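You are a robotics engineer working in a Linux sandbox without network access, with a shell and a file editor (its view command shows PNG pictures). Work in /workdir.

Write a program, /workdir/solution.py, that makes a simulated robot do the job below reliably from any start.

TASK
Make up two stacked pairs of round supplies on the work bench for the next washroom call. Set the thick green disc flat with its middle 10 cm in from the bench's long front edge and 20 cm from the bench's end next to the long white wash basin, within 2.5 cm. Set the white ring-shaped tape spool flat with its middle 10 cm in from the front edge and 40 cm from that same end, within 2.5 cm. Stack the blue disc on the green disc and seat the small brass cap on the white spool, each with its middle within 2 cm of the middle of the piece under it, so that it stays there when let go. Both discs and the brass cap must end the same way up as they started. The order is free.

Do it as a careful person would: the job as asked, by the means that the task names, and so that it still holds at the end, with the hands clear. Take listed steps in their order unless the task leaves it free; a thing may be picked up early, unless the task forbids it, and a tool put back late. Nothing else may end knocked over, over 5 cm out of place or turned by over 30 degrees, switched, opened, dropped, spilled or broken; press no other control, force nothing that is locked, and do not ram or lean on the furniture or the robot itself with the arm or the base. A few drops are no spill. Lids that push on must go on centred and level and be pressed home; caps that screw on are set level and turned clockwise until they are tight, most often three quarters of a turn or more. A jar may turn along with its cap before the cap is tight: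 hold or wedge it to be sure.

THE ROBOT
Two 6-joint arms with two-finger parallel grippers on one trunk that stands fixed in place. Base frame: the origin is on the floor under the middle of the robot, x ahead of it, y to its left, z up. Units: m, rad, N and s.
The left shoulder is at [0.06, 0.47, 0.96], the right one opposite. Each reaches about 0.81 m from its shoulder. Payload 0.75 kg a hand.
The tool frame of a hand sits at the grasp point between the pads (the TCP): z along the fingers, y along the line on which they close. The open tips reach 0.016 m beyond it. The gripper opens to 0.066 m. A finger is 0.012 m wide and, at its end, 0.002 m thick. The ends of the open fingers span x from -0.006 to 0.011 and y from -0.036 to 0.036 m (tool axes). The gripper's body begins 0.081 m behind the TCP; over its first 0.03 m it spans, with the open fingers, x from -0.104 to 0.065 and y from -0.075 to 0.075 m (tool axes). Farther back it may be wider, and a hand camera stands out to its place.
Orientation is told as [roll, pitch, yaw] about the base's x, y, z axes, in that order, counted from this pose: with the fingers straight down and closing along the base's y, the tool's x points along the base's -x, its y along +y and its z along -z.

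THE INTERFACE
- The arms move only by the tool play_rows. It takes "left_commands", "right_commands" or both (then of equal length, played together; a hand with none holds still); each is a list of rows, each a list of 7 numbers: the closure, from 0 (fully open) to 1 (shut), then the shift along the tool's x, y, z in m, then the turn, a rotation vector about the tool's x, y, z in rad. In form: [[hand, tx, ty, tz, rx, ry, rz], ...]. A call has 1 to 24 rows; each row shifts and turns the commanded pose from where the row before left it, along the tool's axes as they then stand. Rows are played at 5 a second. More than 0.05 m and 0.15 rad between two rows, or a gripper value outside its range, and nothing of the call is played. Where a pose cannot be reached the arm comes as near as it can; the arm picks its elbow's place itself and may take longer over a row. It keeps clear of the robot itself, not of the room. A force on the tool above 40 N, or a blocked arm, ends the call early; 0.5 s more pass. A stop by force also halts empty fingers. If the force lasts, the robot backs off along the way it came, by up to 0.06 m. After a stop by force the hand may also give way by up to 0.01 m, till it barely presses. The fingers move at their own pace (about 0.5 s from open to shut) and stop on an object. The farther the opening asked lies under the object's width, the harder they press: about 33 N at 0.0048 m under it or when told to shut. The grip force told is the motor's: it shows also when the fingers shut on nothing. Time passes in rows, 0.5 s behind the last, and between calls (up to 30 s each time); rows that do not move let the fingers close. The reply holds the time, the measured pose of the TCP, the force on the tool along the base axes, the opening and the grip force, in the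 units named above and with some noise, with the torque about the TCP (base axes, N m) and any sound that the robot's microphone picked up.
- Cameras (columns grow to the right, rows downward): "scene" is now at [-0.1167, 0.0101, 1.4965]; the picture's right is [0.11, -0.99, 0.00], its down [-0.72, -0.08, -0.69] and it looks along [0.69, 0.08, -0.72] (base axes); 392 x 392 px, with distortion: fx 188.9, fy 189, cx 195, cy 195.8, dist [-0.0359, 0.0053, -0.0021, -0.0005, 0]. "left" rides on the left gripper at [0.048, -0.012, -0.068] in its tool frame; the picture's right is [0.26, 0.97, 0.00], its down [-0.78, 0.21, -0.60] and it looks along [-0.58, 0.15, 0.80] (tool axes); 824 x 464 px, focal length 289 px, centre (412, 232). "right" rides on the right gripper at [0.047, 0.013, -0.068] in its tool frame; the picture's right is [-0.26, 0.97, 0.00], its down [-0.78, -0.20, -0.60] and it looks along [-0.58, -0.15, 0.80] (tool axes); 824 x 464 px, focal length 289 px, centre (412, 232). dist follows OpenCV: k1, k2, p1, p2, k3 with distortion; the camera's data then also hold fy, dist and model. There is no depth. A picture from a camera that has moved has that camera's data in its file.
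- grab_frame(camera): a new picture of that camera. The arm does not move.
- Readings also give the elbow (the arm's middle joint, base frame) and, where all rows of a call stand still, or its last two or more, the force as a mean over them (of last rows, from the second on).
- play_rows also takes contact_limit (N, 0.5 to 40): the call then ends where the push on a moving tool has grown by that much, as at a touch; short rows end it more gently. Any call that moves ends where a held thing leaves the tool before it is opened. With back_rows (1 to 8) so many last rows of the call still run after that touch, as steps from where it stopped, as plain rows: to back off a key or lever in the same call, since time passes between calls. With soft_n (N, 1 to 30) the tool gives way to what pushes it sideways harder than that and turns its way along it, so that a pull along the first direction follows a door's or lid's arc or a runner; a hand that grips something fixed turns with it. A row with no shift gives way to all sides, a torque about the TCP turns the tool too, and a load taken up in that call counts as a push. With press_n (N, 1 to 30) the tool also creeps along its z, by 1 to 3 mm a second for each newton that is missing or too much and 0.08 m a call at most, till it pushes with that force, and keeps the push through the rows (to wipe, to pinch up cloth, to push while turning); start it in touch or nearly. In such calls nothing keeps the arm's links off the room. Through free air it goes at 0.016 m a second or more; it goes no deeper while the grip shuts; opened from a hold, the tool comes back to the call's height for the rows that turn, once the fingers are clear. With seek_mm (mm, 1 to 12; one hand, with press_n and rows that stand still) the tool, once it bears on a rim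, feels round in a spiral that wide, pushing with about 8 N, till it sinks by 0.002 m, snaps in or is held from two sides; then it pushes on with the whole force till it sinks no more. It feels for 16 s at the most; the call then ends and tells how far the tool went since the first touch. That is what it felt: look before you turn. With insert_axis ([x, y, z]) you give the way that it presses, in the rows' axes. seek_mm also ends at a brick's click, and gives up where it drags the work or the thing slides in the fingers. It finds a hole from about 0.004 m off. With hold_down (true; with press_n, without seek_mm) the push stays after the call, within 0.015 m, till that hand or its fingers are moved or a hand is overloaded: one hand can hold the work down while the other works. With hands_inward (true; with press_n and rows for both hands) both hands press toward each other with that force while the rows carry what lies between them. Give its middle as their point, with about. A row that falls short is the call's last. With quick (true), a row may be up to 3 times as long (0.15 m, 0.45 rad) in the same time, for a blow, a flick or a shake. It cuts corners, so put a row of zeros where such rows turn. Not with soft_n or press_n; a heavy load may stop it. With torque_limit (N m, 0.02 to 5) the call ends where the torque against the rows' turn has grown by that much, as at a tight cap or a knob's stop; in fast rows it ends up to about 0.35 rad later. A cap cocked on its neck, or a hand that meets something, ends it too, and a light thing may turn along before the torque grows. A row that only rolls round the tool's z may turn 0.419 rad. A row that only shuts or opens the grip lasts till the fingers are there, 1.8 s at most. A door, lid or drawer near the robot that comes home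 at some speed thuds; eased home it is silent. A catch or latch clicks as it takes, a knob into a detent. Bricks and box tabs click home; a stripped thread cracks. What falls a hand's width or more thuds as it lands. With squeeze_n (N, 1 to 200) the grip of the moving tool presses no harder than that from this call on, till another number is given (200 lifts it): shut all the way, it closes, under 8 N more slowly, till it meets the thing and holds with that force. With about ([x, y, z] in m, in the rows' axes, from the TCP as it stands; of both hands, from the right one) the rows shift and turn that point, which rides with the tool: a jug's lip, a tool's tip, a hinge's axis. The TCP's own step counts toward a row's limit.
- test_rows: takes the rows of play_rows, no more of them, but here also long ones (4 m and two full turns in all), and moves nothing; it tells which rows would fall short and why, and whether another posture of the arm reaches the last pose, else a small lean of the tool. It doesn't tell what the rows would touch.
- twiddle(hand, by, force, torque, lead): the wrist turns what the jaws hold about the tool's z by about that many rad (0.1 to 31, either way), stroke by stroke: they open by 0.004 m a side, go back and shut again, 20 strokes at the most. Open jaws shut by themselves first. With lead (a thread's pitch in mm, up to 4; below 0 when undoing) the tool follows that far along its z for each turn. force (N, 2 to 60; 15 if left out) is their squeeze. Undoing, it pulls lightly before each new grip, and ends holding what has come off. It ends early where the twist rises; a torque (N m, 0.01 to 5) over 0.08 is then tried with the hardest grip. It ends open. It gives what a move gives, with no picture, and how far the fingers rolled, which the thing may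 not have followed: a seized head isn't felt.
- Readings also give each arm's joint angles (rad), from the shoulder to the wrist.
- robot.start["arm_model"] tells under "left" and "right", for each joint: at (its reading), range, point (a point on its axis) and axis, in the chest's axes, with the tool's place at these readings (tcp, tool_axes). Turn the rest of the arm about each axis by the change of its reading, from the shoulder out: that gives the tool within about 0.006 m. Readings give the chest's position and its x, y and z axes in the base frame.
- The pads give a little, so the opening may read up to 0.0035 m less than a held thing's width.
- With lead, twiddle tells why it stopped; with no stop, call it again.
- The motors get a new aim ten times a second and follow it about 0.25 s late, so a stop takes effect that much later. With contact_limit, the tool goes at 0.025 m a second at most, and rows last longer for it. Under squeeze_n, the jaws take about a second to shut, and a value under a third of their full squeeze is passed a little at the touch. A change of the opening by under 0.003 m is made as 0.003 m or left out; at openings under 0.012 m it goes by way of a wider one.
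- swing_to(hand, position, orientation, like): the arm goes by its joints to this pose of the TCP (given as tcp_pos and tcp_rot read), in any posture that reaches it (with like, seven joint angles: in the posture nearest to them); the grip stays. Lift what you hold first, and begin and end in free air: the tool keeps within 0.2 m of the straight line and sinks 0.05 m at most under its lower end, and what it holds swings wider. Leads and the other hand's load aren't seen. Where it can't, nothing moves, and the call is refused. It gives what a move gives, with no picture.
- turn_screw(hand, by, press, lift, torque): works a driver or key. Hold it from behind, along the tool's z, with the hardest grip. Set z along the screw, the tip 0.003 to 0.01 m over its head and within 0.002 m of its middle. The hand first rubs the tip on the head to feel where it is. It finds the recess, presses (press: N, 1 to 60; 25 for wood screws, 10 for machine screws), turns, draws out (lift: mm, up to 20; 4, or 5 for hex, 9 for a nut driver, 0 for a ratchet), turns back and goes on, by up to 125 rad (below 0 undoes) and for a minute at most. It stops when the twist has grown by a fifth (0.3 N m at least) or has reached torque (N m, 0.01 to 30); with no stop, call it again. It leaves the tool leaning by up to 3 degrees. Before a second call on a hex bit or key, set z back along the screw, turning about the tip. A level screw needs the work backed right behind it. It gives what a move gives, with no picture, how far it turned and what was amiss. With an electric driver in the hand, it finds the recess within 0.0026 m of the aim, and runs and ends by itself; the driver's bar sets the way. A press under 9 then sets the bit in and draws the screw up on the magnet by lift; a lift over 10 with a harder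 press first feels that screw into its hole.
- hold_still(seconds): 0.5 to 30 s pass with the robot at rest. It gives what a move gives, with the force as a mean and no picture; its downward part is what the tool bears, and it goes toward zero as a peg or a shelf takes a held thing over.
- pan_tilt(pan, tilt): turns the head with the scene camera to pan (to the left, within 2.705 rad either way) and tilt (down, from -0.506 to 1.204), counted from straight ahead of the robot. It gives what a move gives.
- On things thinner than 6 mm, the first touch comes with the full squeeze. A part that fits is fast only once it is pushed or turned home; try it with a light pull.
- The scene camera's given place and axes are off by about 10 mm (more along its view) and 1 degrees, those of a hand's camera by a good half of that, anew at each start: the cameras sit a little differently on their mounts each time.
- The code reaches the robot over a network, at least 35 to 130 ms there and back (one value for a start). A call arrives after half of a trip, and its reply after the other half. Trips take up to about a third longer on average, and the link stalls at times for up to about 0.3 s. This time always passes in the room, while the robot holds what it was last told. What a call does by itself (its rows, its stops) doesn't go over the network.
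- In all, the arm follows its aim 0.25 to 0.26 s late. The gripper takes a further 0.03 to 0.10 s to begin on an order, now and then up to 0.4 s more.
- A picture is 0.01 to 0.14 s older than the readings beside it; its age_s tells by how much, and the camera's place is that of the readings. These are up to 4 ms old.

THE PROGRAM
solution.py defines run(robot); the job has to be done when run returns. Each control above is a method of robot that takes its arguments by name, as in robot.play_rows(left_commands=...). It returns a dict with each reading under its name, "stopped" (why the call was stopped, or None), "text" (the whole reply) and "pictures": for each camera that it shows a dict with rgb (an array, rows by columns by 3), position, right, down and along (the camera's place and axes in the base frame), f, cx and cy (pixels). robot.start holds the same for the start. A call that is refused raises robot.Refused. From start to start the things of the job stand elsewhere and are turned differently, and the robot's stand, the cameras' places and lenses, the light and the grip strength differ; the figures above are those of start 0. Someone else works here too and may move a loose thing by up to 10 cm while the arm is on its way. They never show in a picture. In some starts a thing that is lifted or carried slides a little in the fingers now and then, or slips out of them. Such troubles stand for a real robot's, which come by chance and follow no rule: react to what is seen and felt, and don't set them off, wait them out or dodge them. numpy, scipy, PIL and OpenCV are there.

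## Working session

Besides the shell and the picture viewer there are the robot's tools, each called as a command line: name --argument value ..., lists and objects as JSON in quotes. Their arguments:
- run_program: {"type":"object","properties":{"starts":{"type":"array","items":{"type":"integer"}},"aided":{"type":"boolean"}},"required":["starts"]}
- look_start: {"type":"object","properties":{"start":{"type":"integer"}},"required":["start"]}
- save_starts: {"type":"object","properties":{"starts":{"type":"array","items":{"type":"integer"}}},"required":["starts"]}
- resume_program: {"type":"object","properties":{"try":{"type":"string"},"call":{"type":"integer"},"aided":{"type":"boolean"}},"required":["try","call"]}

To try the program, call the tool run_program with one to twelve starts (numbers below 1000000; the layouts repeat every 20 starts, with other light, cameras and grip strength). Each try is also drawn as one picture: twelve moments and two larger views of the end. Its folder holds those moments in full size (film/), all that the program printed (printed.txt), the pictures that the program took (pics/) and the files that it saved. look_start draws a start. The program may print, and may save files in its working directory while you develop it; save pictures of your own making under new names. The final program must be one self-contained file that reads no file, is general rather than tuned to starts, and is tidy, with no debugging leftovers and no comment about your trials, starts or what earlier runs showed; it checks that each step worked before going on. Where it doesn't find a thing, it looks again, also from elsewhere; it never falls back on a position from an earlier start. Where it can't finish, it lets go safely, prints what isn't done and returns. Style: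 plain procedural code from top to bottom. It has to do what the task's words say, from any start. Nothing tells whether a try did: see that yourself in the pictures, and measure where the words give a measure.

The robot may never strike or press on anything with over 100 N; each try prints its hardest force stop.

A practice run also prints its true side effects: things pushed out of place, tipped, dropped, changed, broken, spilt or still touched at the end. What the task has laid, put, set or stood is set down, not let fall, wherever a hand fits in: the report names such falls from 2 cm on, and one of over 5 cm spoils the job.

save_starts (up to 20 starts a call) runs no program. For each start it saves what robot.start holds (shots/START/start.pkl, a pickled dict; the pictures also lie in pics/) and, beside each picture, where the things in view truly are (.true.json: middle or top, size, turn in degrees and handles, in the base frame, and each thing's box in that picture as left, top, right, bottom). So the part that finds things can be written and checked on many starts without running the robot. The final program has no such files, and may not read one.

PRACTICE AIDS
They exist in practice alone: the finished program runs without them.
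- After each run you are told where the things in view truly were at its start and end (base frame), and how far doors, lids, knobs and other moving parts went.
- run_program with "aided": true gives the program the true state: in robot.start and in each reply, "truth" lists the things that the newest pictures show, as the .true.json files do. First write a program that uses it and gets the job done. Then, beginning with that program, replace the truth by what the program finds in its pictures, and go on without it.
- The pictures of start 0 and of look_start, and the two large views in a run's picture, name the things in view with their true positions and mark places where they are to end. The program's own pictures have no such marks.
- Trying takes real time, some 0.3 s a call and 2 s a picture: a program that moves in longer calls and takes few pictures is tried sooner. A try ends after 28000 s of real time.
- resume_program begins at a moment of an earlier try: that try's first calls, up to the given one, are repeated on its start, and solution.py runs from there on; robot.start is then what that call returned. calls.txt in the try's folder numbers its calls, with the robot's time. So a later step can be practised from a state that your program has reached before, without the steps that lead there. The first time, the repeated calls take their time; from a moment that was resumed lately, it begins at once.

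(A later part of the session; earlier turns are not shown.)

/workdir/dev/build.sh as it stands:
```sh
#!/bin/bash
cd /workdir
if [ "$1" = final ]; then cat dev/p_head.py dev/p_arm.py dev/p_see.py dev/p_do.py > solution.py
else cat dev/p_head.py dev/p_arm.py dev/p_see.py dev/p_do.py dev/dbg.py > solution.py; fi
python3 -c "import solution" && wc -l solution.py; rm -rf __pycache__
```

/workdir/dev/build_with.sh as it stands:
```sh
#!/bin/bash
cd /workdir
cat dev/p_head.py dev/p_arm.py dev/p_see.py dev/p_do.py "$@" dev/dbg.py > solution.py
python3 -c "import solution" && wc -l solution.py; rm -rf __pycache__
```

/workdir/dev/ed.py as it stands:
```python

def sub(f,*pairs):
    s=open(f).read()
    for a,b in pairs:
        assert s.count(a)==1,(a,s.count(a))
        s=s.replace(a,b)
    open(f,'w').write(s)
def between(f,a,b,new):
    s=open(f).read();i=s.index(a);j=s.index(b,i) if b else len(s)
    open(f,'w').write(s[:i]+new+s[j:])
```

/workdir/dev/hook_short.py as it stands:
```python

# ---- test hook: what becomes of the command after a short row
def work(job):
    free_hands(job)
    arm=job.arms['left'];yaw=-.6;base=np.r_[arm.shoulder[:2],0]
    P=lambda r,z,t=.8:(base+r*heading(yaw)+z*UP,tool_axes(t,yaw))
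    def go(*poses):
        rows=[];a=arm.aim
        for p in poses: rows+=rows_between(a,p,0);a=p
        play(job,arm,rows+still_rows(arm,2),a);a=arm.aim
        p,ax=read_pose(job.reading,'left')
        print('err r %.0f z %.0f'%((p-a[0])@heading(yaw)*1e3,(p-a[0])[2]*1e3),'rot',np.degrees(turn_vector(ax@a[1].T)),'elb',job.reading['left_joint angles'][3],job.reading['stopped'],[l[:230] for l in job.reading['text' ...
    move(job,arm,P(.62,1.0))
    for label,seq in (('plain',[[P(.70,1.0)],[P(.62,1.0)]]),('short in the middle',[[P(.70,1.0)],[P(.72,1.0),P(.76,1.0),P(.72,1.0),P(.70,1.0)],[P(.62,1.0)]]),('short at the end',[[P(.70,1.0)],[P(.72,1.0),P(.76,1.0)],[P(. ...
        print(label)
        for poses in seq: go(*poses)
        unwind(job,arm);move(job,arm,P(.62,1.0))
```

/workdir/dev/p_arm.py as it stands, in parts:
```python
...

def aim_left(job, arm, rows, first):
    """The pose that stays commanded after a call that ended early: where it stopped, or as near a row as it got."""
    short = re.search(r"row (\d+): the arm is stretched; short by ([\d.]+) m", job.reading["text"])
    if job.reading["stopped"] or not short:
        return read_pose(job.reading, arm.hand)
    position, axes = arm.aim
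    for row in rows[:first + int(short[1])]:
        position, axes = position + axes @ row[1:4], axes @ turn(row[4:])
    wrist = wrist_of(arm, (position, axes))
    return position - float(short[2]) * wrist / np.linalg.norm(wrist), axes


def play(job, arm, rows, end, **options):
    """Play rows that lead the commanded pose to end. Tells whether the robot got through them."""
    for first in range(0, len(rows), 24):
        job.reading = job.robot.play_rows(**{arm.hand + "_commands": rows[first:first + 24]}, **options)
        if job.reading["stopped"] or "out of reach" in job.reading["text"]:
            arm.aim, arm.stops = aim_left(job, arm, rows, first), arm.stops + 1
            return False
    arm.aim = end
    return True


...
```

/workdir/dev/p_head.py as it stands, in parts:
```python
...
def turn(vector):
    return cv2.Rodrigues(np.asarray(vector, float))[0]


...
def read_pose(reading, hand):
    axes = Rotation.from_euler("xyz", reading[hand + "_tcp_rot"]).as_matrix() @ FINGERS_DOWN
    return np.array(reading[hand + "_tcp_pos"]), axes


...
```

```bash
cd /workdir; python3 - <<'E'
import sys;sys.path.insert(0,'dev')
from ed import *
between('dev/p_arm.py','def aim_left(','def play(','''def aim_left(job, arm, rows, first):
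    """The pose that stays commanded after a call that ended early, at a stop or part way through a row."""
    short = re.search(r"row (\\d+): the arm is stretched; short by ([\\d.]+) m", job.reading["text"])
    if job.reading["stopped"] or not short:
        return read_pose(job.reading, arm.hand)
    played = np.array(rows[:first + int(short[1])], float)
    played[-1] *= max(0.0, 1 - float(short[2]) / max(np.linalg.norm(played[-1, 1:4]), 0.001))
    position, axes = arm.aim
    for row in played:
        position, axes = position + axes @ row[1:4], axes @ turn(row[4:])
    return position, axes


''')
sub('dev/hook_short.py',("[P(.72,1.0),P(.76,1.0),P(.72,1.0),P(.70,1.0)]","[P(.71,1.0),P(.735,.97,.7),P(.72,1.0),P(.70,1.0)]"))
E
dev/build_with.sh dev/hook_short.py
```

```text
1483 solution.py
```

run_program --starts '[325940,303]' --aided true

```text
start 325940: the program ran to its end; ended at 56 s after 32 calls; force stops 0; side effects: none; picture: runs/062_start325940/film.png
truly, at the start (base frame, m): rim block middle [0.563, -0.231, 0.871], turned 148.0 degrees; thread tape spool middle [0.592, 0.421, 0.867], turned -105.0 degrees; cistern tablet middle [0.615, 0.074, 0.869], turned 67.0 degrees; brass stop end middle [0.582, 0.268, 0.869], turned 98.0 degrees
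truly, at the end (base frame, m): rim block middle [0.563, -0.231, 0.871], turned 148.0 degrees; thread tape spool middle [0.592, 0.421, 0.867], turned -105.0 degrees; cistern tablet middle [0.615, 0.074, 0.869], turned 67.0 degrees; brass stop end middle [0.582, 0.268, 0.869], turned 98.0 degrees
truly, parts that move: floor cleaner trigger turns from 0 (shut) to 20 (open) degrees: -0 at the start, -0 to -0 on the way, -0 at the end; glass cleaner trigger turns from 0 (shut) to 20 (open) degrees: -0 at the start, -0 to -0 on the way, -0 at the end; kitchen scale tare button slides from 0 (shut) to 2 (open) mm: -0 at the start, -0 to -0 on the way, -0 at the end
plain
err r -2 z -11 rot [0.5 1.1 0.1] elb 0.742 None []
err r -0 z -30 rot [ 1.6  2.6 -0.1] elb 1.342 None []
short in the middle
err r -2 z -10 rot [0.6 0.9 0.1] elb 0.735 None []
err r -2 z -11 rot [0.7 1.2 0.2] elb 0.243 None ['left hand out of reach, approached as far as the arm can: row 2 (row 2: the arm is stretched; short by 0.024 m and 0.07 rad)']
err r -2 z -26 rot [1.5 2.4 0.1] elb 1.349 None []
short at the end
err r -4 z -12 rot [ 0.7  1.2 -0. ] elb 0.752 None []
err r -4 z -14 rot [0.8 1.4 0.1] elb 0.295 None ['left hand out of reach, approached as far as the arm can: row 2 (row 2: the arm is stretched; short by 0.036 m and 0.0 rad)']
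err r -3 z -12 rot [0.7 1.1 0.1] elb 0.258 None ['left hand out of reach, approached as far as the arm can: row 1 (row 1: the arm is stretched; short by 0.037 m and 0.0 rad)']
err r -1 z -41 rot [ 1.8  2.8 -0. ] elb 0.422 None []
err r -1 z -31 rot [1.6 2.3 0.1] elb 1.356 None []
Not in place: brass cap, blue disc, white spool, green disc.

start 303: the program ran to its end; ended at 58 s after 33 calls; force stops 0; side effects: none; picture: runs/062_start303/film.png
truly, at the start (base frame, m): rim block middle [0.645, -0.182, 0.871], turned 100.0 degrees; thread tape spool middle [0.553, 0.407, 0.867], turned 73.0 degrees; cistern tablet middle [0.6, 0.073, 0.869], turned 162.0 degrees; brass stop end middle [0.549, 0.272, 0.869], turned -47.0 degrees
truly, at the end (base frame, m): rim block middle [0.645, -0.182, 0.871], turned 100.0 degrees; thread tape spool middle [0.553, 0.407, 0.867], turned 73.0 degrees; cistern tablet middle [0.6, 0.073, 0.869], turned 162.0 degrees; brass stop end middle [0.549, 0.272, 0.869], turned -47.0 degrees
truly, parts that move: glass cleaner trigger turns from 0 (shut) to 20 (open) degrees: -0 at the start, -0 to -0 on the way, -0 at the end; dosing pump slides from 0 (shut) to 30 (open) mm: -0 at the start, -0 to -0 on the way, -0 at the end
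plain
err r -2 z -12 rot [ 1.   1.3 -0. ] elb 0.723 None []
err r -1 z -30 rot [1.6 2.6 0.2] elb 1.344 None []
short in the middle
err r -2 z -14 rot [ 0.8  1.  -0.3] elb 0.74 None []
err r -2 z -8 rot [ 0.2  0.3 -0.2] elb 0.258 None ['left hand out of reach, approached as far as the arm can: row 2 (row 2: the arm is stretched; short by 0.023 m and 0.07 rad)']
err r -7 z -39 rot [2.  3.1 0.1] elb 1.386 None []
short at the end
err r 0 z -13 rot [ 0.9  1.1 -0. ] elb 0.709 None []
err r 1 z -5 rot [ 0.1  0.  -0. ] elb 0.244 None ['left hand out of reach, approached as far as the arm can: row 2 (row 2: the arm is stretched; short by 0.039 m and 0.0 rad)']
err r -1 z -15 rot [ 0.9  1.1 -0. ] elb 0.244 None ['left hand out of reach, approached as far as the arm can: row 1 (row 1: the arm is stretched; short by 0.038 m and 0.0 rad)']
err r 1 z -42 rot [ 2.1  2.9 -0. ] elb 0.342 None []
err r -4 z -35 rot [ 2.   2.8 -0. ] elb 1.363 None []
Not in place: brass cap, blue disc, white spool, green disc.
```

```bash
cd /workdir; mkdir -p dev/bak8; cp dev/p_*.py dev/bak8/; dev/build.sh final; md5sum solution.py; awk 'length>120' solution.py; diff dev/final_052.py solution.py
```

```text
1407 solution.py
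bc26948707b6967fb2067b3f17d56158  solution.py
4a5
> import re
211a213,225
> def aim_left(job, arm, rows, first):
>     """The pose that stays commanded after a call that ended early, at a stop or part way through a row."""
>     short = re.search(r"row (\d+): the arm is stretched; short by ([\d.]+) m", job.reading["text"])
>     if job.reading["stopped"] or not short:
>         return read_pose(job.reading, arm.hand)
>     played = np.array(rows[:first + int(short[1])], float)
>     played[-1] *= max(0.0, 1 - float(short[2]) / max(np.linalg.norm(played[-1, 1:4]), 0.001))
>     position, axes = arm.aim
>     for row in played:
>         position, axes = position + axes @ row[1:4], axes @ turn(row[4:])
>     return position, axes
> 
> 
217c231
<             arm.aim, arm.stops = read_pose(job.reading, arm.hand), arm.stops + 1
---
>             arm.aim, arm.stops = aim_left(job, arm, rows, first), arm.stops + 1
```

run_program --starts '[7000,7001,7002,7003,7004,7005,7006,7007,7008,7009,7010,7011]'

```text
start 7000: the program ran to its end; ended at 244 s after 155 calls; force stops 0; side effects: none; picture: runs/063_start7000/film.png
truly, at the start (base frame, m): rim block middle [0.563, -0.231, 0.871], turned 148.0 degrees; thread tape spool middle [0.592, 0.421, 0.867], turned -105.0 degrees; cistern tablet middle [0.615, 0.074, 0.869], turned 67.0 degrees; brass stop end middle [0.582, 0.268, 0.869], turned 98.0 degrees
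truly, at the end (base frame, m): rim block middle [0.601, -0.062, 0.871], turned 162.0 degrees; thread tape spool middle [0.601, 0.14, 0.867], turned -132.0 degrees; cistern tablet middle [0.6, -0.062, 0.891], turned 83.0 degrees; brass stop end middle [0.602, 0.14, 0.884], turned 87.0 degrees
truly, parts that move: kitchen scale tare button slides from 0 (shut) to 2 (open) mm: -0 at the start, -0 to -0 on the way, -0 at the end; floor cleaner trigger turns from 0 (shut) to 20 (open) degrees: -0 at the start, -0 to -0 on the way, -0 at the end; glass cleaner trigger turns from 0 (shut) to 20 (open) degrees: -0 at the start, -0 to -0 on the way, -0 at the end; scrubber on-off key slides from 0 (shut) to 4 (open) mm: -0 at the start, -0 to -0 on the way, -0 at the end; scrubber brush turns from 0 (shut) to 360 (open) degrees: 0 at the start, 0 to 0 on the way, 0 at the end
Both stacks are in place.

start 7001: the program ran to its end; ended at 233 s after 152 calls; force stops 0; side effects: none; picture: runs/063_start7001/film.png
truly, at the start (base frame, m): rim block middle [0.635, -0.219, 0.871], turned 86.0 degrees; work bench top [0.877, 0.5, 0.86], turned -90.0 degrees; thread tape spool middle [0.578, 0.376, 0.867], turned -173.0 degrees; cistern tablet middle [0.603, -0.042, 0.869], turned -118.0 degrees; brass stop end middle [0.603, 0.239, 0.869], turned 93.0 degrees
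truly, at the end (base frame, m): rim block middle [0.6, -0.108, 0.871], turned 97.0 degrees; thread tape spool middle [0.599, 0.089, 0.867], turned 164.0 degrees; cistern tablet middle [0.599, -0.107, 0.891], turned -116.0 degrees; brass stop end middle [0.6, 0.09, 0.884], turned 81.0 degrees
truly, parts that move: floor cleaner trigger turns from 0 (shut) to 20 (open) degrees: -0 at the start, -0 to -0 on the way, -0 at the end; kitchen scale tare button slides from 0 (shut) to 2 (open) mm: -0 at the start, -0 to -0 on the way, -0 at the end; glass cleaner trigger turns from 0 (shut) to 20 (open) degrees: -0 at the start, -0 to -0 on the way, -0 at the end; scrubber on-off key slides from 0 (shut) to 4 (open) mm: -0 at the start, -0 to -0 on the way, -0 at the end; scrubber brush turns from 0 (shut) to 360 (open) degrees: 0 at the start, 0 to 0 on the way, 0 at the end
Both stacks are in place.

start 7002: the program ran to its end; ended at 206 s after 126 calls; force stops 0; side effects: none; picture: runs/063_start7002/film.png
truly, at the start (base frame, m): rim block middle [0.653, -0.339, 0.871], turned -1.0 degrees; thread tape spool middle [0.581, 0.205, 0.867], turned 87.0 degrees; cistern tablet middle [0.53, -0.207, 0.869], turned 130.0 degrees; brass stop end middle [0.552, 0.092, 0.869], turned 133.0 degrees
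truly, at the end (base frame, m): rim block middle [0.6, -0.158, 0.871], turned 17.0 degrees; thread tape spool middle [0.6, 0.035, 0.867], turned 75.0 degrees; cistern tablet middle [0.601, -0.157, 0.891], turned 132.0 degrees; brass stop end middle [0.599, 0.035, 0.884], turned 130.0 degrees
truly, parts that move: floor cleaner trigger turns from 0 (shut) to 20 (open) degrees: -0 at the start, -0 to -0 on the way, -0 at the end; kitchen scale tare button slides from 0 (shut) to 2 (open) mm: -0 at the start, -0 to -0 on the way, -0 at the end; glass cleaner trigger turns from 0 (shut) to 20 (open) degrees: -0 at the start, -0 to -0 on the way, -0 at the end
Both stacks are in place.

start 7003: the program ran to its end; ended at 241 s after 161 calls; force stops 0; side effects: none; picture: runs/063_start7003/film.png
truly, at the start (base frame, m): rim block middle [0.645, -0.182, 0.871], turned 100.0 degrees; thread tape spool middle [0.553, 0.407, 0.867], turned 73.0 degrees; cistern tablet middle [0.6, 0.073, 0.869], turned 162.0 degrees; brass stop end middle [0.549, 0.272, 0.869], turned -47.0 degrees
truly, at the end (base frame, m): rim block middle [0.599, -0.064, 0.871], turned 117.0 degrees; thread tape spool middle [0.603, 0.14, 0.867], turned 34.0 degrees; cistern tablet middle [0.599, -0.063, 0.891], turned 117.0 degrees; brass stop end middle [0.603, 0.14, 0.884], turned -57.0 degrees
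truly, parts that move: kitchen scale tare button slides from 0 (shut) to 2 (open) mm: -0 at the start, -0 to -0 on the way, -0 at the end; floor cleaner trigger turns from 0 (shut) to 20 (open) degrees: -0 at the start, -0 to -0 on the way, -0 at the end; glass cleaner trigger turns from 0 (shut) to 20 (open) degrees: -0 at the start, -0 to -0 on the way, -0 at the end; scrubber on-off key slides from 0 (shut) to 4 (open) mm: -0 at the start, -0 to -0 on the way, -0 at the end; scrubber brush turns from 0 (shut) to 360 (open) degrees: 0 at the start, 0 to 0 on the way, 0 at the end
Both stacks are in place.

start 7004: the program ran to its end; ended at 367 s after 233 calls; force stops 0; side effects: none; picture: runs/063_start7004/film.png
truly, at the start (base frame, m): rim block middle [0.53, -0.173, 0.871], turned -141.0 degrees; thread tape spool middle [0.563, 0.418, 0.867], turned 44.0 degrees; cistern tablet middle [0.617, 0.024, 0.869], turned -22.0 degrees; brass stop end middle [0.583, 0.311, 0.869], turned 19.0 degrees
truly, at the end (base frame, m): rim block middle [0.6, -0.057, 0.871], turned -134.0 degrees; thread tape spool middle [0.605, 0.145, 0.867], turned 16.0 degrees; cistern tablet middle [0.601, -0.058, 0.891], turned -31.0 degrees; brass stop end middle [0.604, 0.146, 0.884], turned 0.0 degrees
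truly, parts that move: kitchen scale tare button slides from 0 (shut) to 2 (open) mm: -0 at the start, -0 to -0 on the way, -0 at the end; floor cleaner trigger turns from 0 (shut) to 20 (open) degrees: -0 at the start, -0 to -0 on the way, -0 at the end; glass cleaner trigger turns from 0 (shut) to 20 (open) degrees: -0 at the start, -0 to -0 on the way, -0 at the end; scrubber brush turns from 0 (shut) to 360 (open) degrees: 0 at the start, 0 to 0 on the way, 0 at the end; scrubber on-off key slides from 0 (shut) to 4 (open) mm: -0 at the start, -0 to -0 on the way, -0 at the end
Note: the green disc is not where it was.
Both stacks are in place.

start 7005: the program ran to its end; ended at 228 s after 143 calls; force stops 0; side effects: none; picture: runs/063_start7005/film.png
truly, at the start (base frame, m): rim block middle [0.687, -0.15, 0.871], turned 150.0 degrees; thread tape spool middle [0.584, 0.247, 0.867], turned 134.0 degrees; cistern tablet middle [0.53, 0.001, 0.869], turned 7.0 degrees; brass stop end middle [0.565, 0.164, 0.869], turned 52.0 degrees
truly, at the end (base frame, m): rim block middle [0.611, -0.116, 0.871], turned 156.0 degrees; thread tape spool middle [0.602, 0.096, 0.867], turned 120.0 degrees; cistern tablet middle [0.612, -0.116, 0.891], turned -4.0 degrees; brass stop end middle [0.601, 0.096, 0.884], turned 49.0 degrees
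truly, parts that move: floor cleaner trigger turns from 0 (shut) to 20 (open) degrees: -0 at the start, -0 to -0 on the way, -0 at the end; kitchen scale tare button slides from 0 (shut) to 2 (open) mm: -0 at the start, -0 to -0 on the way, -0 at the end; glass cleaner trigger turns from 0 (shut) to 20 (open) degrees: -0 at the start, -0 to -0 on the way, -0 at the end; sprayer relief button slides from 0 (shut) to 4 (open) mm: -0 at the start, -0 to -0 on the way, -0 at the end
Both stacks are in place.

start 7006: the program ran to its end; ended at 238 s after 151 calls; force stops 0; side effects: none; picture: runs/063_start7006/film.png
truly, at the start (base frame, m): rim block middle [0.651, -0.147, 0.871], turned 32.0 degrees; thread tape spool middle [0.572, 0.341, 0.867], turned 94.0 degrees; cistern tablet middle [0.535, 0.161, 0.869], turned -39.0 degrees; brass stop end middle [0.55, 0.276, 0.869], turned -30.0 degrees
truly, at the end (base frame, m): rim block middle [0.598, -0.058, 0.871], turned 41.0 degrees; thread tape spool middle [0.601, 0.145, 0.867], turned 79.0 degrees; cistern tablet middle [0.597, -0.057, 0.891], turned -56.0 degrees; brass stop end middle [0.602, 0.144, 0.884], turned -42.0 degrees
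truly, parts that move: kitchen scale tare button slides from 0 (shut) to 2 (open) mm: -0 at the start, -0 to -0 on the way, -0 at the end; floor cleaner trigger turns from 0 (shut) to 20 (open) degrees: -0 at the start, -0 to -0 on the way, -0 at the end; glass cleaner trigger turns from 0 (shut) to 20 (open) degrees: -0 at the start, -0 to -0 on the way, -0 at the end; scrubber on-off key slides from 0 (shut) to 4 (open) mm: -0 at the start, -0 to -0 on the way, -0 at the end
Both stacks are in place.

start 7007: the program ran to its end; ended at 223 s after 131 calls; force stops 0; side effects: none; picture: runs/063_start7007/film.png
truly, at the start (base frame, m): rim block middle [0.58, -0.254, 0.871], turned -157.0 degrees; thread tape spool middle [0.615, 0.332, 0.867], turned 7.0 degrees; cistern tablet middle [0.528, 0.009, 0.869], turned 130.0 degrees; brass stop end middle [0.587, 0.157, 0.869], turned -101.0 degrees
truly, at the end (base frame, m): rim block middle [0.601, -0.111, 0.871], turned -146.0 degrees; thread tape spool middle [0.603, 0.089, 0.867], turned -15.0 degrees; cistern tablet middle [0.602, -0.11, 0.891], turned 118.0 degrees; brass stop end middle [0.605, 0.089, 0.884], turned -105.0 degrees
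truly, parts that move: floor cleaner trigger turns from 0 (shut) to 20 (open) degrees: -0 at the start, -0 to -0 on the way, -0 at the end; kitchen scale tare button slides from 0 (shut) to 2 (open) mm: -0 at the start, -0 to -0 on the way, -0 at the end; glass cleaner trigger turns from 0 (shut) to 20 (open) degrees: -0 at the start, -0 to -0 on the way, -0 at the end; scrubber on-off key slides from 0 (shut) to 4 (open) mm: -0 at the start, -0 to -0 on the way, -0 at the end; scrubber brush turns from 0 (shut) to 360 (open) degrees: 0 at the start, 0 to 0 on the way, 0 at the end
Both stacks are in place.

start 7008: the program ran to its end; ended at 283 s after 183 calls; force stops 0; side effects: none; picture: runs/063_start7008/film.png
truly, at the start (base frame, m): rim block middle [0.646, -0.194, 0.871], turned 2.0 degrees; thread tape spool middle [0.583, 0.262, 0.867], turned 116.0 degrees; cistern tablet middle [0.66, -0.005, 0.869], turned 18.0 degrees; brass stop end middle [0.568, 0.144, 0.869], turned 99.0 degrees
truly, at the end (base frame, m): rim block middle [0.599, -0.109, 0.871], turned 12.0 degrees; thread tape spool middle [0.604, 0.092, 0.867], turned 102.0 degrees; cistern tablet middle [0.599, -0.108, 0.891], turned 44.0 degrees; brass stop end middle [0.605, 0.091, 0.884], turned 97.0 degrees
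truly, parts that move: floor cleaner trigger turns from 0 (shut) to 20 (open) degrees: -0 at the start, -0 to -0 on the way, -0 at the end; kitchen scale tare button slides from 0 (shut) to 2 (open) mm: -0 at the start, -0 to -0 on the way, -0 at the end; glass cleaner trigger turns from 0 (shut) to 20 (open) degrees: -0 at the start, -0 to -0 on the way, -0 at the end; sprayer relief button slides from 0 (shut) to 4 (open) mm: -0 at the start, -0 to -0 on the way, -0 at the end; scrubber on-off key slides from 0 (shut) to 4 (open) mm: -0 at the start, -0 to -0 on the way, -0 at the end
Both stacks are in place.

start 7009: the program ran to its end; ended at 312 s after 191 calls; force stops 0; side effects: none; picture: runs/063_start7009/film.png
truly, at the start (base frame, m): rim block middle [0.602, -0.168, 0.871], turned 151.0 degrees; thread tape spool middle [0.562, 0.294, 0.867], turned 74.0 degrees; cistern tablet middle [0.664, 0.03, 0.869], turned 115.0 degrees; brass stop end middle [0.56, 0.229, 0.869], turned -51.0 degrees
truly, at the end (base frame, m): rim block middle [0.603, -0.06, 0.871], turned 156.0 degrees; thread tape spool middle [0.605, 0.146, 0.867], turned 63.0 degrees; cistern tablet middle [0.605, -0.062, 0.891], turned 93.0 degrees; brass stop end middle [0.603, 0.146, 0.884], turned -56.0 degrees
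truly, parts that move: kitchen scale tare button slides from 0 (shut) to 2 (open) mm: -0 at the start, -0 to -0 on the way, -0 at the end; floor cleaner trigger turns from 0 (shut) to 20 (open) degrees: -0 at the start, -0 to -0 on the way, -0 at the end; glass cleaner trigger turns from 0 (shut) to 20 (open) degrees: -0 at the start, -0 to -0 on the way, -0 at the end; dosing pump slides from 0 (shut) to 30 (open) mm: -0 at the start, -0 to -0 on the way, -0 at the end
Note: the blue disc slipped out of the left hand.
Both stacks are in place.

start 7010: the program ran to its end; ended at 235 s after 133 calls; force stops 0; side effects: none; picture: runs/063_start7010/film.png
truly, at the start (base frame, m): rim block middle [0.629, -0.309, 0.871], turned 49.0 degrees; thread tape spool middle [0.553, 0.171, 0.867], turned -110.0 degrees; cistern tablet middle [0.639, -0.082, 0.869], turned -32.0 degrees; brass stop end middle [0.564, 0.099, 0.869], turned 154.0 degrees
truly, at the end (base frame, m): rim block middle [0.599, -0.158, 0.871], turned 64.0 degrees; thread tape spool middle [0.602, 0.039, 0.867], turned -105.0 degrees; cistern tablet middle [0.599, -0.157, 0.891], turned -50.0 degrees; brass stop end middle [0.602, 0.038, 0.884], turned 151.0 degrees
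truly, parts that move: floor cleaner trigger turns from 0 (shut) to 20 (open) degrees: -0 at the start, -0 to -0 on the way, -0 at the end; kitchen scale tare button slides from 0 (shut) to 2 (open) mm: -0 at the start, -0 to -0 on the way, -0 at the end; glass cleaner trigger turns from 0 (shut) to 20 (open) degrees: -0 at the start, -0 to -0 on the way, -0 at the end
Both stacks are in place.

start 7011: the program ran to its end; ended at 262 s after 164 calls; force stops 0; side effects: none; picture: runs/063_start7011/film.png
truly, at the start (base frame, m): rim block middle [0.536, -0.174, 0.871], turned 99.0 degrees; thread tape spool middle [0.577, 0.373, 0.867], turned -62.0 degrees; cistern tablet middle [0.678, 0.056, 0.869], turned -30.0 degrees; brass stop end middle [0.57, 0.28, 0.869], turned -168.0 degrees
truly, at the end (base frame, m): rim block middle [0.605, -0.067, 0.871], turned 104.0 degrees; thread tape spool middle [0.604, 0.146, 0.867], turned -84.0 degrees; cistern tablet middle [0.605, -0.066, 0.891], turned -61.0 degrees; brass stop end middle [0.604, 0.146, 0.884], turned 179.0 degrees
truly, parts that move: kitchen scale tare button slides from 0 (shut) to 2 (open) mm: -0 at the start, -0 to -0 on the way, -0 at the end; floor cleaner trigger turns from 0 (shut) to 20 (open) degrees: -0 at the start, -0 to -0 on the way, -0 at the end; glass cleaner trigger turns from 0 (shut) to 20 (open) degrees: -0 at the start, -0 to -0 on the way, -0 at the end; scrubber on-off key slides from 0 (shut) to 4 (open) mm: -0 at the start, -0 to -0 on the way, -0 at the end; scrubber brush turns from 0 (shut) to 360 (open) degrees: 0 at the start, 0 to 0 on the way, 0 at the end
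Both stacks are in place.
```

run_program --starts '[7012,7013,7014,7015,7016,7017,7018,7019,7020,7024,7028,7031]'

```text
start 7012: the program ran to its end; ended at 227 s after 143 calls; force stops 0; side effects: none; picture: runs/064_start7012/film.png
truly, at the start (base frame, m): rim block middle [0.533, -0.206, 0.871], turned -1.0 degrees; thread tape spool middle [0.557, 0.353, 0.867], turned 170.0 degrees; cistern tablet middle [0.601, -0.048, 0.869], turned -175.0 degrees; brass stop end middle [0.574, 0.202, 0.869], turned 150.0 degrees
truly, at the end (base frame, m): rim block middle [0.601, -0.11, 0.871], turned 4.0 degrees; thread tape spool middle [0.603, 0.096, 0.867], turned 146.0 degrees; cistern tablet middle [0.6, -0.108, 0.891], turned -179.0 degrees; brass stop end middle [0.606, 0.095, 0.884], turned 141.0 degrees
truly, parts that move: floor cleaner trigger turns from 0 (shut) to 20 (open) degrees: -0 at the start, -0 to -0 on the way, -0 at the end; kitchen scale tare button slides from 0 (shut) to 2 (open) mm: -0 at the start, -0 to -0 on the way, -0 at the end; scrubber on-off key slides from 0 (shut) to 4 (open) mm: -0 at the start, -0 to -0 on the way, -0 at the end; scrubber brush turns from 0 (shut) to 360 (open) degrees: 0 at the start, 0 to 0 on the way, 0 at the end; glass cleaner trigger turns from 0 (shut) to 20 (open) degrees: -0 at the start, -0 to -0 on the way, -0 at the end
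Both stacks are in place.

start 7013: the program ran to its end; ended at 240 s after 153 calls; force stops 0; side effects: none; picture: runs/064_start7013/film.png
truly, at the start (base frame, m): rim block middle [0.6, -0.166, 0.871], turned -58.0 degrees; thread tape spool middle [0.569, 0.253, 0.867], turned -80.0 degrees; cistern tablet middle [0.549, 0.029, 0.869], turned 106.0 degrees; brass stop end middle [0.552, 0.14, 0.869], turned 177.0 degrees
truly, at the end (base frame, m): rim block middle [0.604, -0.064, 0.871], turned -44.0 degrees; thread tape spool middle [0.6, 0.142, 0.867], turned -110.0 degrees; cistern tablet middle [0.603, -0.062, 0.891], turned 97.0 degrees; brass stop end middle [0.6, 0.143, 0.884], turned 157.0 degrees
truly, parts that move: kitchen scale tare button slides from 0 (shut) to 2 (open) mm: -0 at the start, -0 to -0 on the way, -0 at the end; floor cleaner trigger turns from 0 (shut) to 20 (open) degrees: -0 at the start, -0 to -0 on the way, -0 at the end; glass cleaner trigger turns from 0 (shut) to 20 (open) degrees: -0 at the start, -0 to -0 on the way, -0 at the end
Note: the brass cap slipped out of the left hand.
Both stacks are in place.

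start 7014: the program ran to its end; ended at 206 s after 131 calls; force stops 0; side effects: none; picture: runs/064_start7014/film.png
truly, at the start (base frame, m): rim block middle [0.65, -0.179, 0.871], turned -117.0 degrees; thread tape spool middle [0.543, 0.266, 0.867], turned -92.0 degrees; cistern tablet middle [0.575, -0.022, 0.869], turned 70.0 degrees; brass stop end middle [0.533, 0.189, 0.869], turned 64.0 degrees
truly, at the end (base frame, m): rim block middle [0.597, -0.11, 0.871], turned -115.0 degrees; thread tape spool middle [0.597, 0.088, 0.867], turned -102.0 degrees; cistern tablet middle [0.597, -0.11, 0.891], turned 63.0 degrees; brass stop end middle [0.596, 0.09, 0.884], turned 60.0 degrees
truly, parts that move: floor cleaner trigger turns from 0 (shut) to 20 (open) degrees: -0 at the start, -0 to -0 on the way, -0 at the end; kitchen scale tare button slides from 0 (shut) to 2 (open) mm: -0 at the start, -0 to -0 on the way, -0 at the end; glass cleaner trigger turns from 0 (shut) to 20 (open) degrees: -0 at the start, -0 to -0 on the way, -0 at the end
Both stacks are in place.

start 7015: the program ran to its end; ended at 316 s after 184 calls; force stops 0; side effects: none; picture: runs/064_start7015/film.png
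truly, at the start (base frame, m): rim block middle [0.558, -0.205, 0.871], turned 71.0 degrees; work bench top [0.877, 0.5, 0.86], turned -90.0 degrees; thread tape spool middle [0.551, 0.333, 0.867], turned -134.0 degrees; cistern tablet middle [0.57, 0.02, 0.869], turned 166.0 degrees; brass stop end middle [0.545, 0.166, 0.869], turned 8.0 degrees
truly, at the end (base frame, m): rim block middle [0.592, -0.112, 0.871], turned 78.0 degrees; thread tape spool middle [0.599, 0.089, 0.867], turned -152.0 degrees; cistern tablet middle [0.594, -0.112, 0.891], turned 151.0 degrees; brass stop end middle [0.601, 0.089, 0.884], turned 11.0 degrees
truly, parts that move: floor cleaner trigger turns from 0 (shut) to 20 (open) degrees: -0 at the start, -0 to -0 on the way, -0 at the end; kitchen scale tare button slides from 0 (shut) to 2 (open) mm: -0 at the start, -0 to -0 on the way, -0 at the end; glass cleaner trigger turns from 0 (shut) to 20 (open) degrees: -0 at the start, -0 to -0 on the way, -0 at the end; scrubber on-off key slides from 0 (shut) to 4 (open) mm: -0 at the start, -0 to -0 on the way, -0 at the end
Note: the blue disc slipped out of the right hand.
Note: the brass cap slipped out of the left hand.
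Both stacks are in place.

start 7016: the program ran to its end; ended at 260 s after 160 calls; force stops 0; side effects: none; picture: runs/064_start7016/film.png
truly, at the start (base frame, m): rim block middle [0.559, -0.25, 0.871], turned 174.0 degrees; thread tape spool middle [0.552, 0.2, 0.867], turned -98.0 degrees; cistern tablet middle [0.531, -0.028, 0.869], turned -109.0 degrees; brass stop end middle [0.556, 0.146, 0.869], turned -52.0 degrees
truly, at the end (base frame, m): rim block middle [0.603, -0.111, 0.871], turned -171.0 degrees; thread tape spool middle [0.602, 0.087, 0.867], turned -91.0 degrees; cistern tablet middle [0.604, -0.109, 0.891], turned -118.0 degrees; brass stop end middle [0.602, 0.087, 0.884], turned -55.0 degrees
truly, parts that move: floor cleaner trigger turns from 0 (shut) to 20 (open) degrees: -0 at the start, -0 to -0 on the way, -0 at the end; kitchen scale tare button slides from 0 (shut) to 2 (open) mm: -0 at the start, -0 to -0 on the way, -0 at the end; glass cleaner trigger turns from 0 (shut) to 20 (open) degrees: -0 at the start, -0 to -0 on the way, -0 at the end
Note: the green disc slipped out of the right hand.
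Both stacks are in place.

start 7017: the program ran to its end; ended at 263 s after 171 calls; force stops 0; side effects: none; picture: runs/064_start7017/film.png
truly, at the start (base frame, m): rim block middle [0.642, -0.261, 0.871], turned -16.0 degrees; thread tape spool middle [0.552, 0.288, 0.867], turned 4.0 degrees; cistern tablet middle [0.656, -0.046, 0.869], turned 90.0 degrees; brass stop end middle [0.546, 0.135, 0.869], turned -114.0 degrees
truly, at the end (base frame, m): rim block middle [0.603, -0.112, 0.871], turned -2.0 degrees; thread tape spool middle [0.598, 0.089, 0.867], turned -12.0 degrees; cistern tablet middle [0.602, -0.112, 0.891], turned 99.0 degrees; brass stop end middle [0.597, 0.088, 0.884], turned -116.0 degrees
truly, parts that move: floor cleaner trigger turns from 0 (shut) to 20 (open) degrees: -0 at the start, -0 to -0 on the way, -0 at the end; kitchen scale tare button slides from 0 (shut) to 2 (open) mm: -0 at the start, -0 to -0 on the way, -0 at the end; glass cleaner trigger turns from 0 (shut) to 20 (open) degrees: -0 at the start, -0 to -0 on the way, -0 at the end
Note: the blue disc is not where it was.
Both stacks are in place.

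start 7018: the program ran to its end; ended at 290 s after 175 calls; force stops 0; side effects: none; picture: runs/064_start7018/film.png
truly, at the start (base frame, m): rim block middle [0.645, -0.162, 0.871], turned 168.0 degrees; thread tape spool middle [0.569, 0.359, 0.867], turned 153.0 degrees; cistern tablet middle [0.613, 0.056, 0.869], turned -5.0 degrees; brass stop end middle [0.542, 0.271, 0.869], turned 133.0 degrees
truly, at the end (base frame, m): rim block middle [0.598, -0.059, 0.871], turned 177.0 degrees; thread tape spool middle [0.6, 0.142, 0.867], turned 128.0 degrees; cistern tablet middle [0.597, -0.058, 0.891], turned -33.0 degrees; brass stop end middle [0.601, 0.141, 0.884], turned 118.0 degrees
truly, parts that move: kitchen scale tare button slides from 0 (shut) to 2 (open) mm: -0 at the start, -0 to -0 on the way, -0 at the end; floor cleaner trigger turns from 0 (shut) to 20 (open) degrees: -0 at the start, -0 to -0 on the way, -0 at the end; glass cleaner trigger turns from 0 (shut) to 20 (open) degrees: -0 at the start, -0 to -0 on the way, -0 at the end; scrubber on-off key slides from 0 (shut) to 4 (open) mm: -0 at the start, -0 to -0 on the way, -0 at the end
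Note: the brass cap slipped out of the left hand.
Both stacks are in place.

start 7019: the program ran to its end; ended at 206 s after 132 calls; force stops 0; side effects: none; picture: runs/064_start7019/film.png
truly, at the start (base frame, m): rim block middle [0.533, -0.165, 0.871], turned 35.0 degrees; thread tape spool middle [0.535, 0.321, 0.867], turned 113.0 degrees; cistern tablet middle [0.524, -0.062, 0.869], turned 119.0 degrees; brass stop end middle [0.55, 0.21, 0.869], turned 100.0 degrees
truly, at the end (base frame, m): rim block middle [0.594, -0.105, 0.871], turned 36.0 degrees; thread tape spool middle [0.601, 0.088, 0.867], turned 97.0 degrees; cistern tablet middle [0.595, -0.104, 0.891], turned 111.0 degrees; brass stop end middle [0.6, 0.088, 0.884], turned 113.0 degrees
truly, parts that move: floor cleaner trigger turns from 0 (shut) to 20 (open) degrees: -0 at the start, -0 to -0 on the way, -0 at the end; kitchen scale tare button slides from 0 (shut) to 2 (open) mm: -0 at the start, -0 to -0 on the way, -0 at the end; glass cleaner trigger turns from 0 (shut) to 20 (open) degrees: -0 at the start, -0 to -0 on the way, -0 at the end; scrubber on-off key slides from 0 (shut) to 4 (open) mm: -0 at the start, -0 to -0 on the way, -0 at the end
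Both stacks are in place.

start 7020: the program ran to its end; ended at 252 s after 155 calls; force stops 0; side effects: none; picture: runs/064_start7020/film.png
truly, at the start (base frame, m): rim block middle [0.563, -0.231, 0.871], turned 148.0 degrees; thread tape spool middle [0.592, 0.421, 0.867], turned -105.0 degrees; cistern tablet middle [0.615, 0.074, 0.869], turned 67.0 degrees; brass stop end middle [0.582, 0.268, 0.869], turned 98.0 degrees
truly, at the end (base frame, m): rim block middle [0.601, -0.063, 0.871], turned 160.0 degrees; thread tape spool middle [0.605, 0.137, 0.867], turned -130.0 degrees; cistern tablet middle [0.601, -0.061, 0.891], turned 82.0 degrees; brass stop end middle [0.605, 0.136, 0.884], turned 89.0 degrees
truly, parts that move: kitchen scale tare button slides from 0 (shut) to 2 (open) mm: -0 at the start, -0 to -0 on the way, -0 at the end; floor cleaner trigger turns from 0 (shut) to 20 (open) degrees: -0 at the start, -0 to -0 on the way, -0 at the end; glass cleaner trigger turns from 0 (shut) to 20 (open) degrees: -0 at the start, -0 to -0 on the way, -0 at the end; scrubber on-off key slides from 0 (shut) to 4 (open) mm: -0 at the start, -0 to -0 on the way, -0 at the end; scrubber brush turns from 0 (shut) to 360 (open) degrees: 0 at the start, 0 to 0 on the way, 0 at the end
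Both stacks are in place.

start 7024: the program ran to its end; ended at 300 s after 191 calls; force stops 0; side effects: none; picture: runs/064_start7024/film.png
truly, at the start (base frame, m): rim block middle [0.53, -0.173, 0.871], turned -141.0 degrees; thread tape spool middle [0.563, 0.418, 0.867], turned 44.0 degrees; cistern tablet middle [0.617, 0.024, 0.869], turned -22.0 degrees; brass stop end middle [0.583, 0.311, 0.869], turned 19.0 degrees; hygiene swab middle [0.76, -0.143, 0.865], turned 180.0 degrees
truly, at the end (base frame, m): rim block middle [0.601, -0.06, 0.871], turned -136.0 degrees; thread tape spool middle [0.603, 0.146, 0.867], turned 17.0 degrees; cistern tablet middle [0.601, -0.061, 0.891], turned -33.0 degrees; brass stop end middle [0.605, 0.147, 0.884], turned 0.0 degrees
truly, parts that move: kitchen scale tare button slides from 0 (shut) to 2 (open) mm: -0 at the start, -0 to -0 on the way, -0 at the end; floor cleaner trigger turns from 0 (shut) to 20 (open) degrees: -0 at the start, -0 to -0 on the way, -0 at the end; glass cleaner trigger turns from 0 (shut) to 20 (open) degrees: -0 at the start, -0 to -0 on the way, -0 at the end; scrubber brush turns from 0 (shut) to 360 (open) degrees: 0 at the start, 0 to 0 on the way, 0 at the end; scrubber on-off key slides from 0 (shut) to 4 (open) mm: -0 at the start, -0 to -0 on the way, -0 at the end
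Note: the brass cap slipped out of the left hand.
Both stacks are in place.

start 7028: the program ran to its end; ended at 281 s after 175 calls; force stops 0; side effects: none; picture: runs/064_start7028/film.png
truly, at the start (base frame, m): rim block middle [0.646, -0.194, 0.871], turned 2.0 degrees; thread tape spool middle [0.583, 0.262, 0.867], turned 116.0 degrees; cistern tablet middle [0.66, -0.005, 0.869], turned 18.0 degrees; brass stop end middle [0.568, 0.144, 0.869], turned 99.0 degrees
truly, at the end (base frame, m): rim block middle [0.601, -0.11, 0.871], turned 11.0 degrees; thread tape spool middle [0.602, 0.092, 0.867], turned 103.0 degrees; cistern tablet middle [0.602, -0.109, 0.891], turned 43.0 degrees; brass stop end middle [0.602, 0.092, 0.884], turned 108.0 degrees
truly, parts that move: floor cleaner trigger turns from 0 (shut) to 20 (open) degrees: -0 at the start, -0 to -0 on the way, -0 at the end; kitchen scale tare button slides from 0 (shut) to 2 (open) mm: -0 at the start, -0 to -0 on the way, -0 at the end; glass cleaner trigger turns from 0 (shut) to 20 (open) degrees: -0 at the start, -0 to -0 on the way, -0 at the end
Both stacks are in place.

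start 7031: the program ran to its end; ended at 276 s after 176 calls; force stops 0; side effects: none; picture: runs/064_start7031/film.png
truly, at the start (base frame, m): rim block middle [0.536, -0.174, 0.871], turned 99.0 degrees; thread tape spool middle [0.577, 0.373, 0.867], turned -62.0 degrees; cistern tablet middle [0.678, 0.056, 0.869], turned -30.0 degrees; brass stop end middle [0.57, 0.28, 0.869], turned -168.0 degrees; strength tester pen middle [0.782, 0.222, 0.869], turned -90.0 degrees
truly, at the end (base frame, m): rim block middle [0.608, -0.064, 0.871], turned 104.0 degrees; thread tape spool middle [0.602, 0.146, 0.867], turned -88.0 degrees; cistern tablet middle [0.608, -0.063, 0.891], turned -29.0 degrees; brass stop end middle [0.602, 0.145, 0.884], turned -178.0 degrees
truly, parts that move: kitchen scale tare button slides from 0 (shut) to 2 (open) mm: -0 at the start, -0 to -0 on the way, -0 at the end; floor cleaner trigger turns from 0 (shut) to 20 (open) degrees: -0 at the start, -0 to -0 on the way, -0 at the end; glass cleaner trigger turns from 0 (shut) to 20 (open) degrees: -0 at the start, -0 to -0 on the way, -0 at the end; scrubber on-off key slides from 0 (shut) to 4 (open) mm: -0 at the start, -0 to -0 on the way, -0 at the end
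Note: the blue disc is not where it was.
Both stacks are in place.
```

```bash
cd /workdir && md5sum solution.py && wc -l solution.py && python3 -c "import ast;ast.parse(open('solution.py').read());print('parses')" && grep -nE "open\(|truth|pickle|imwrite|\.save\(" solution.py | head
```

```text
bc26948707b6967fb2067b3f17d56158  solution.py
1407 solution.py
parses
```

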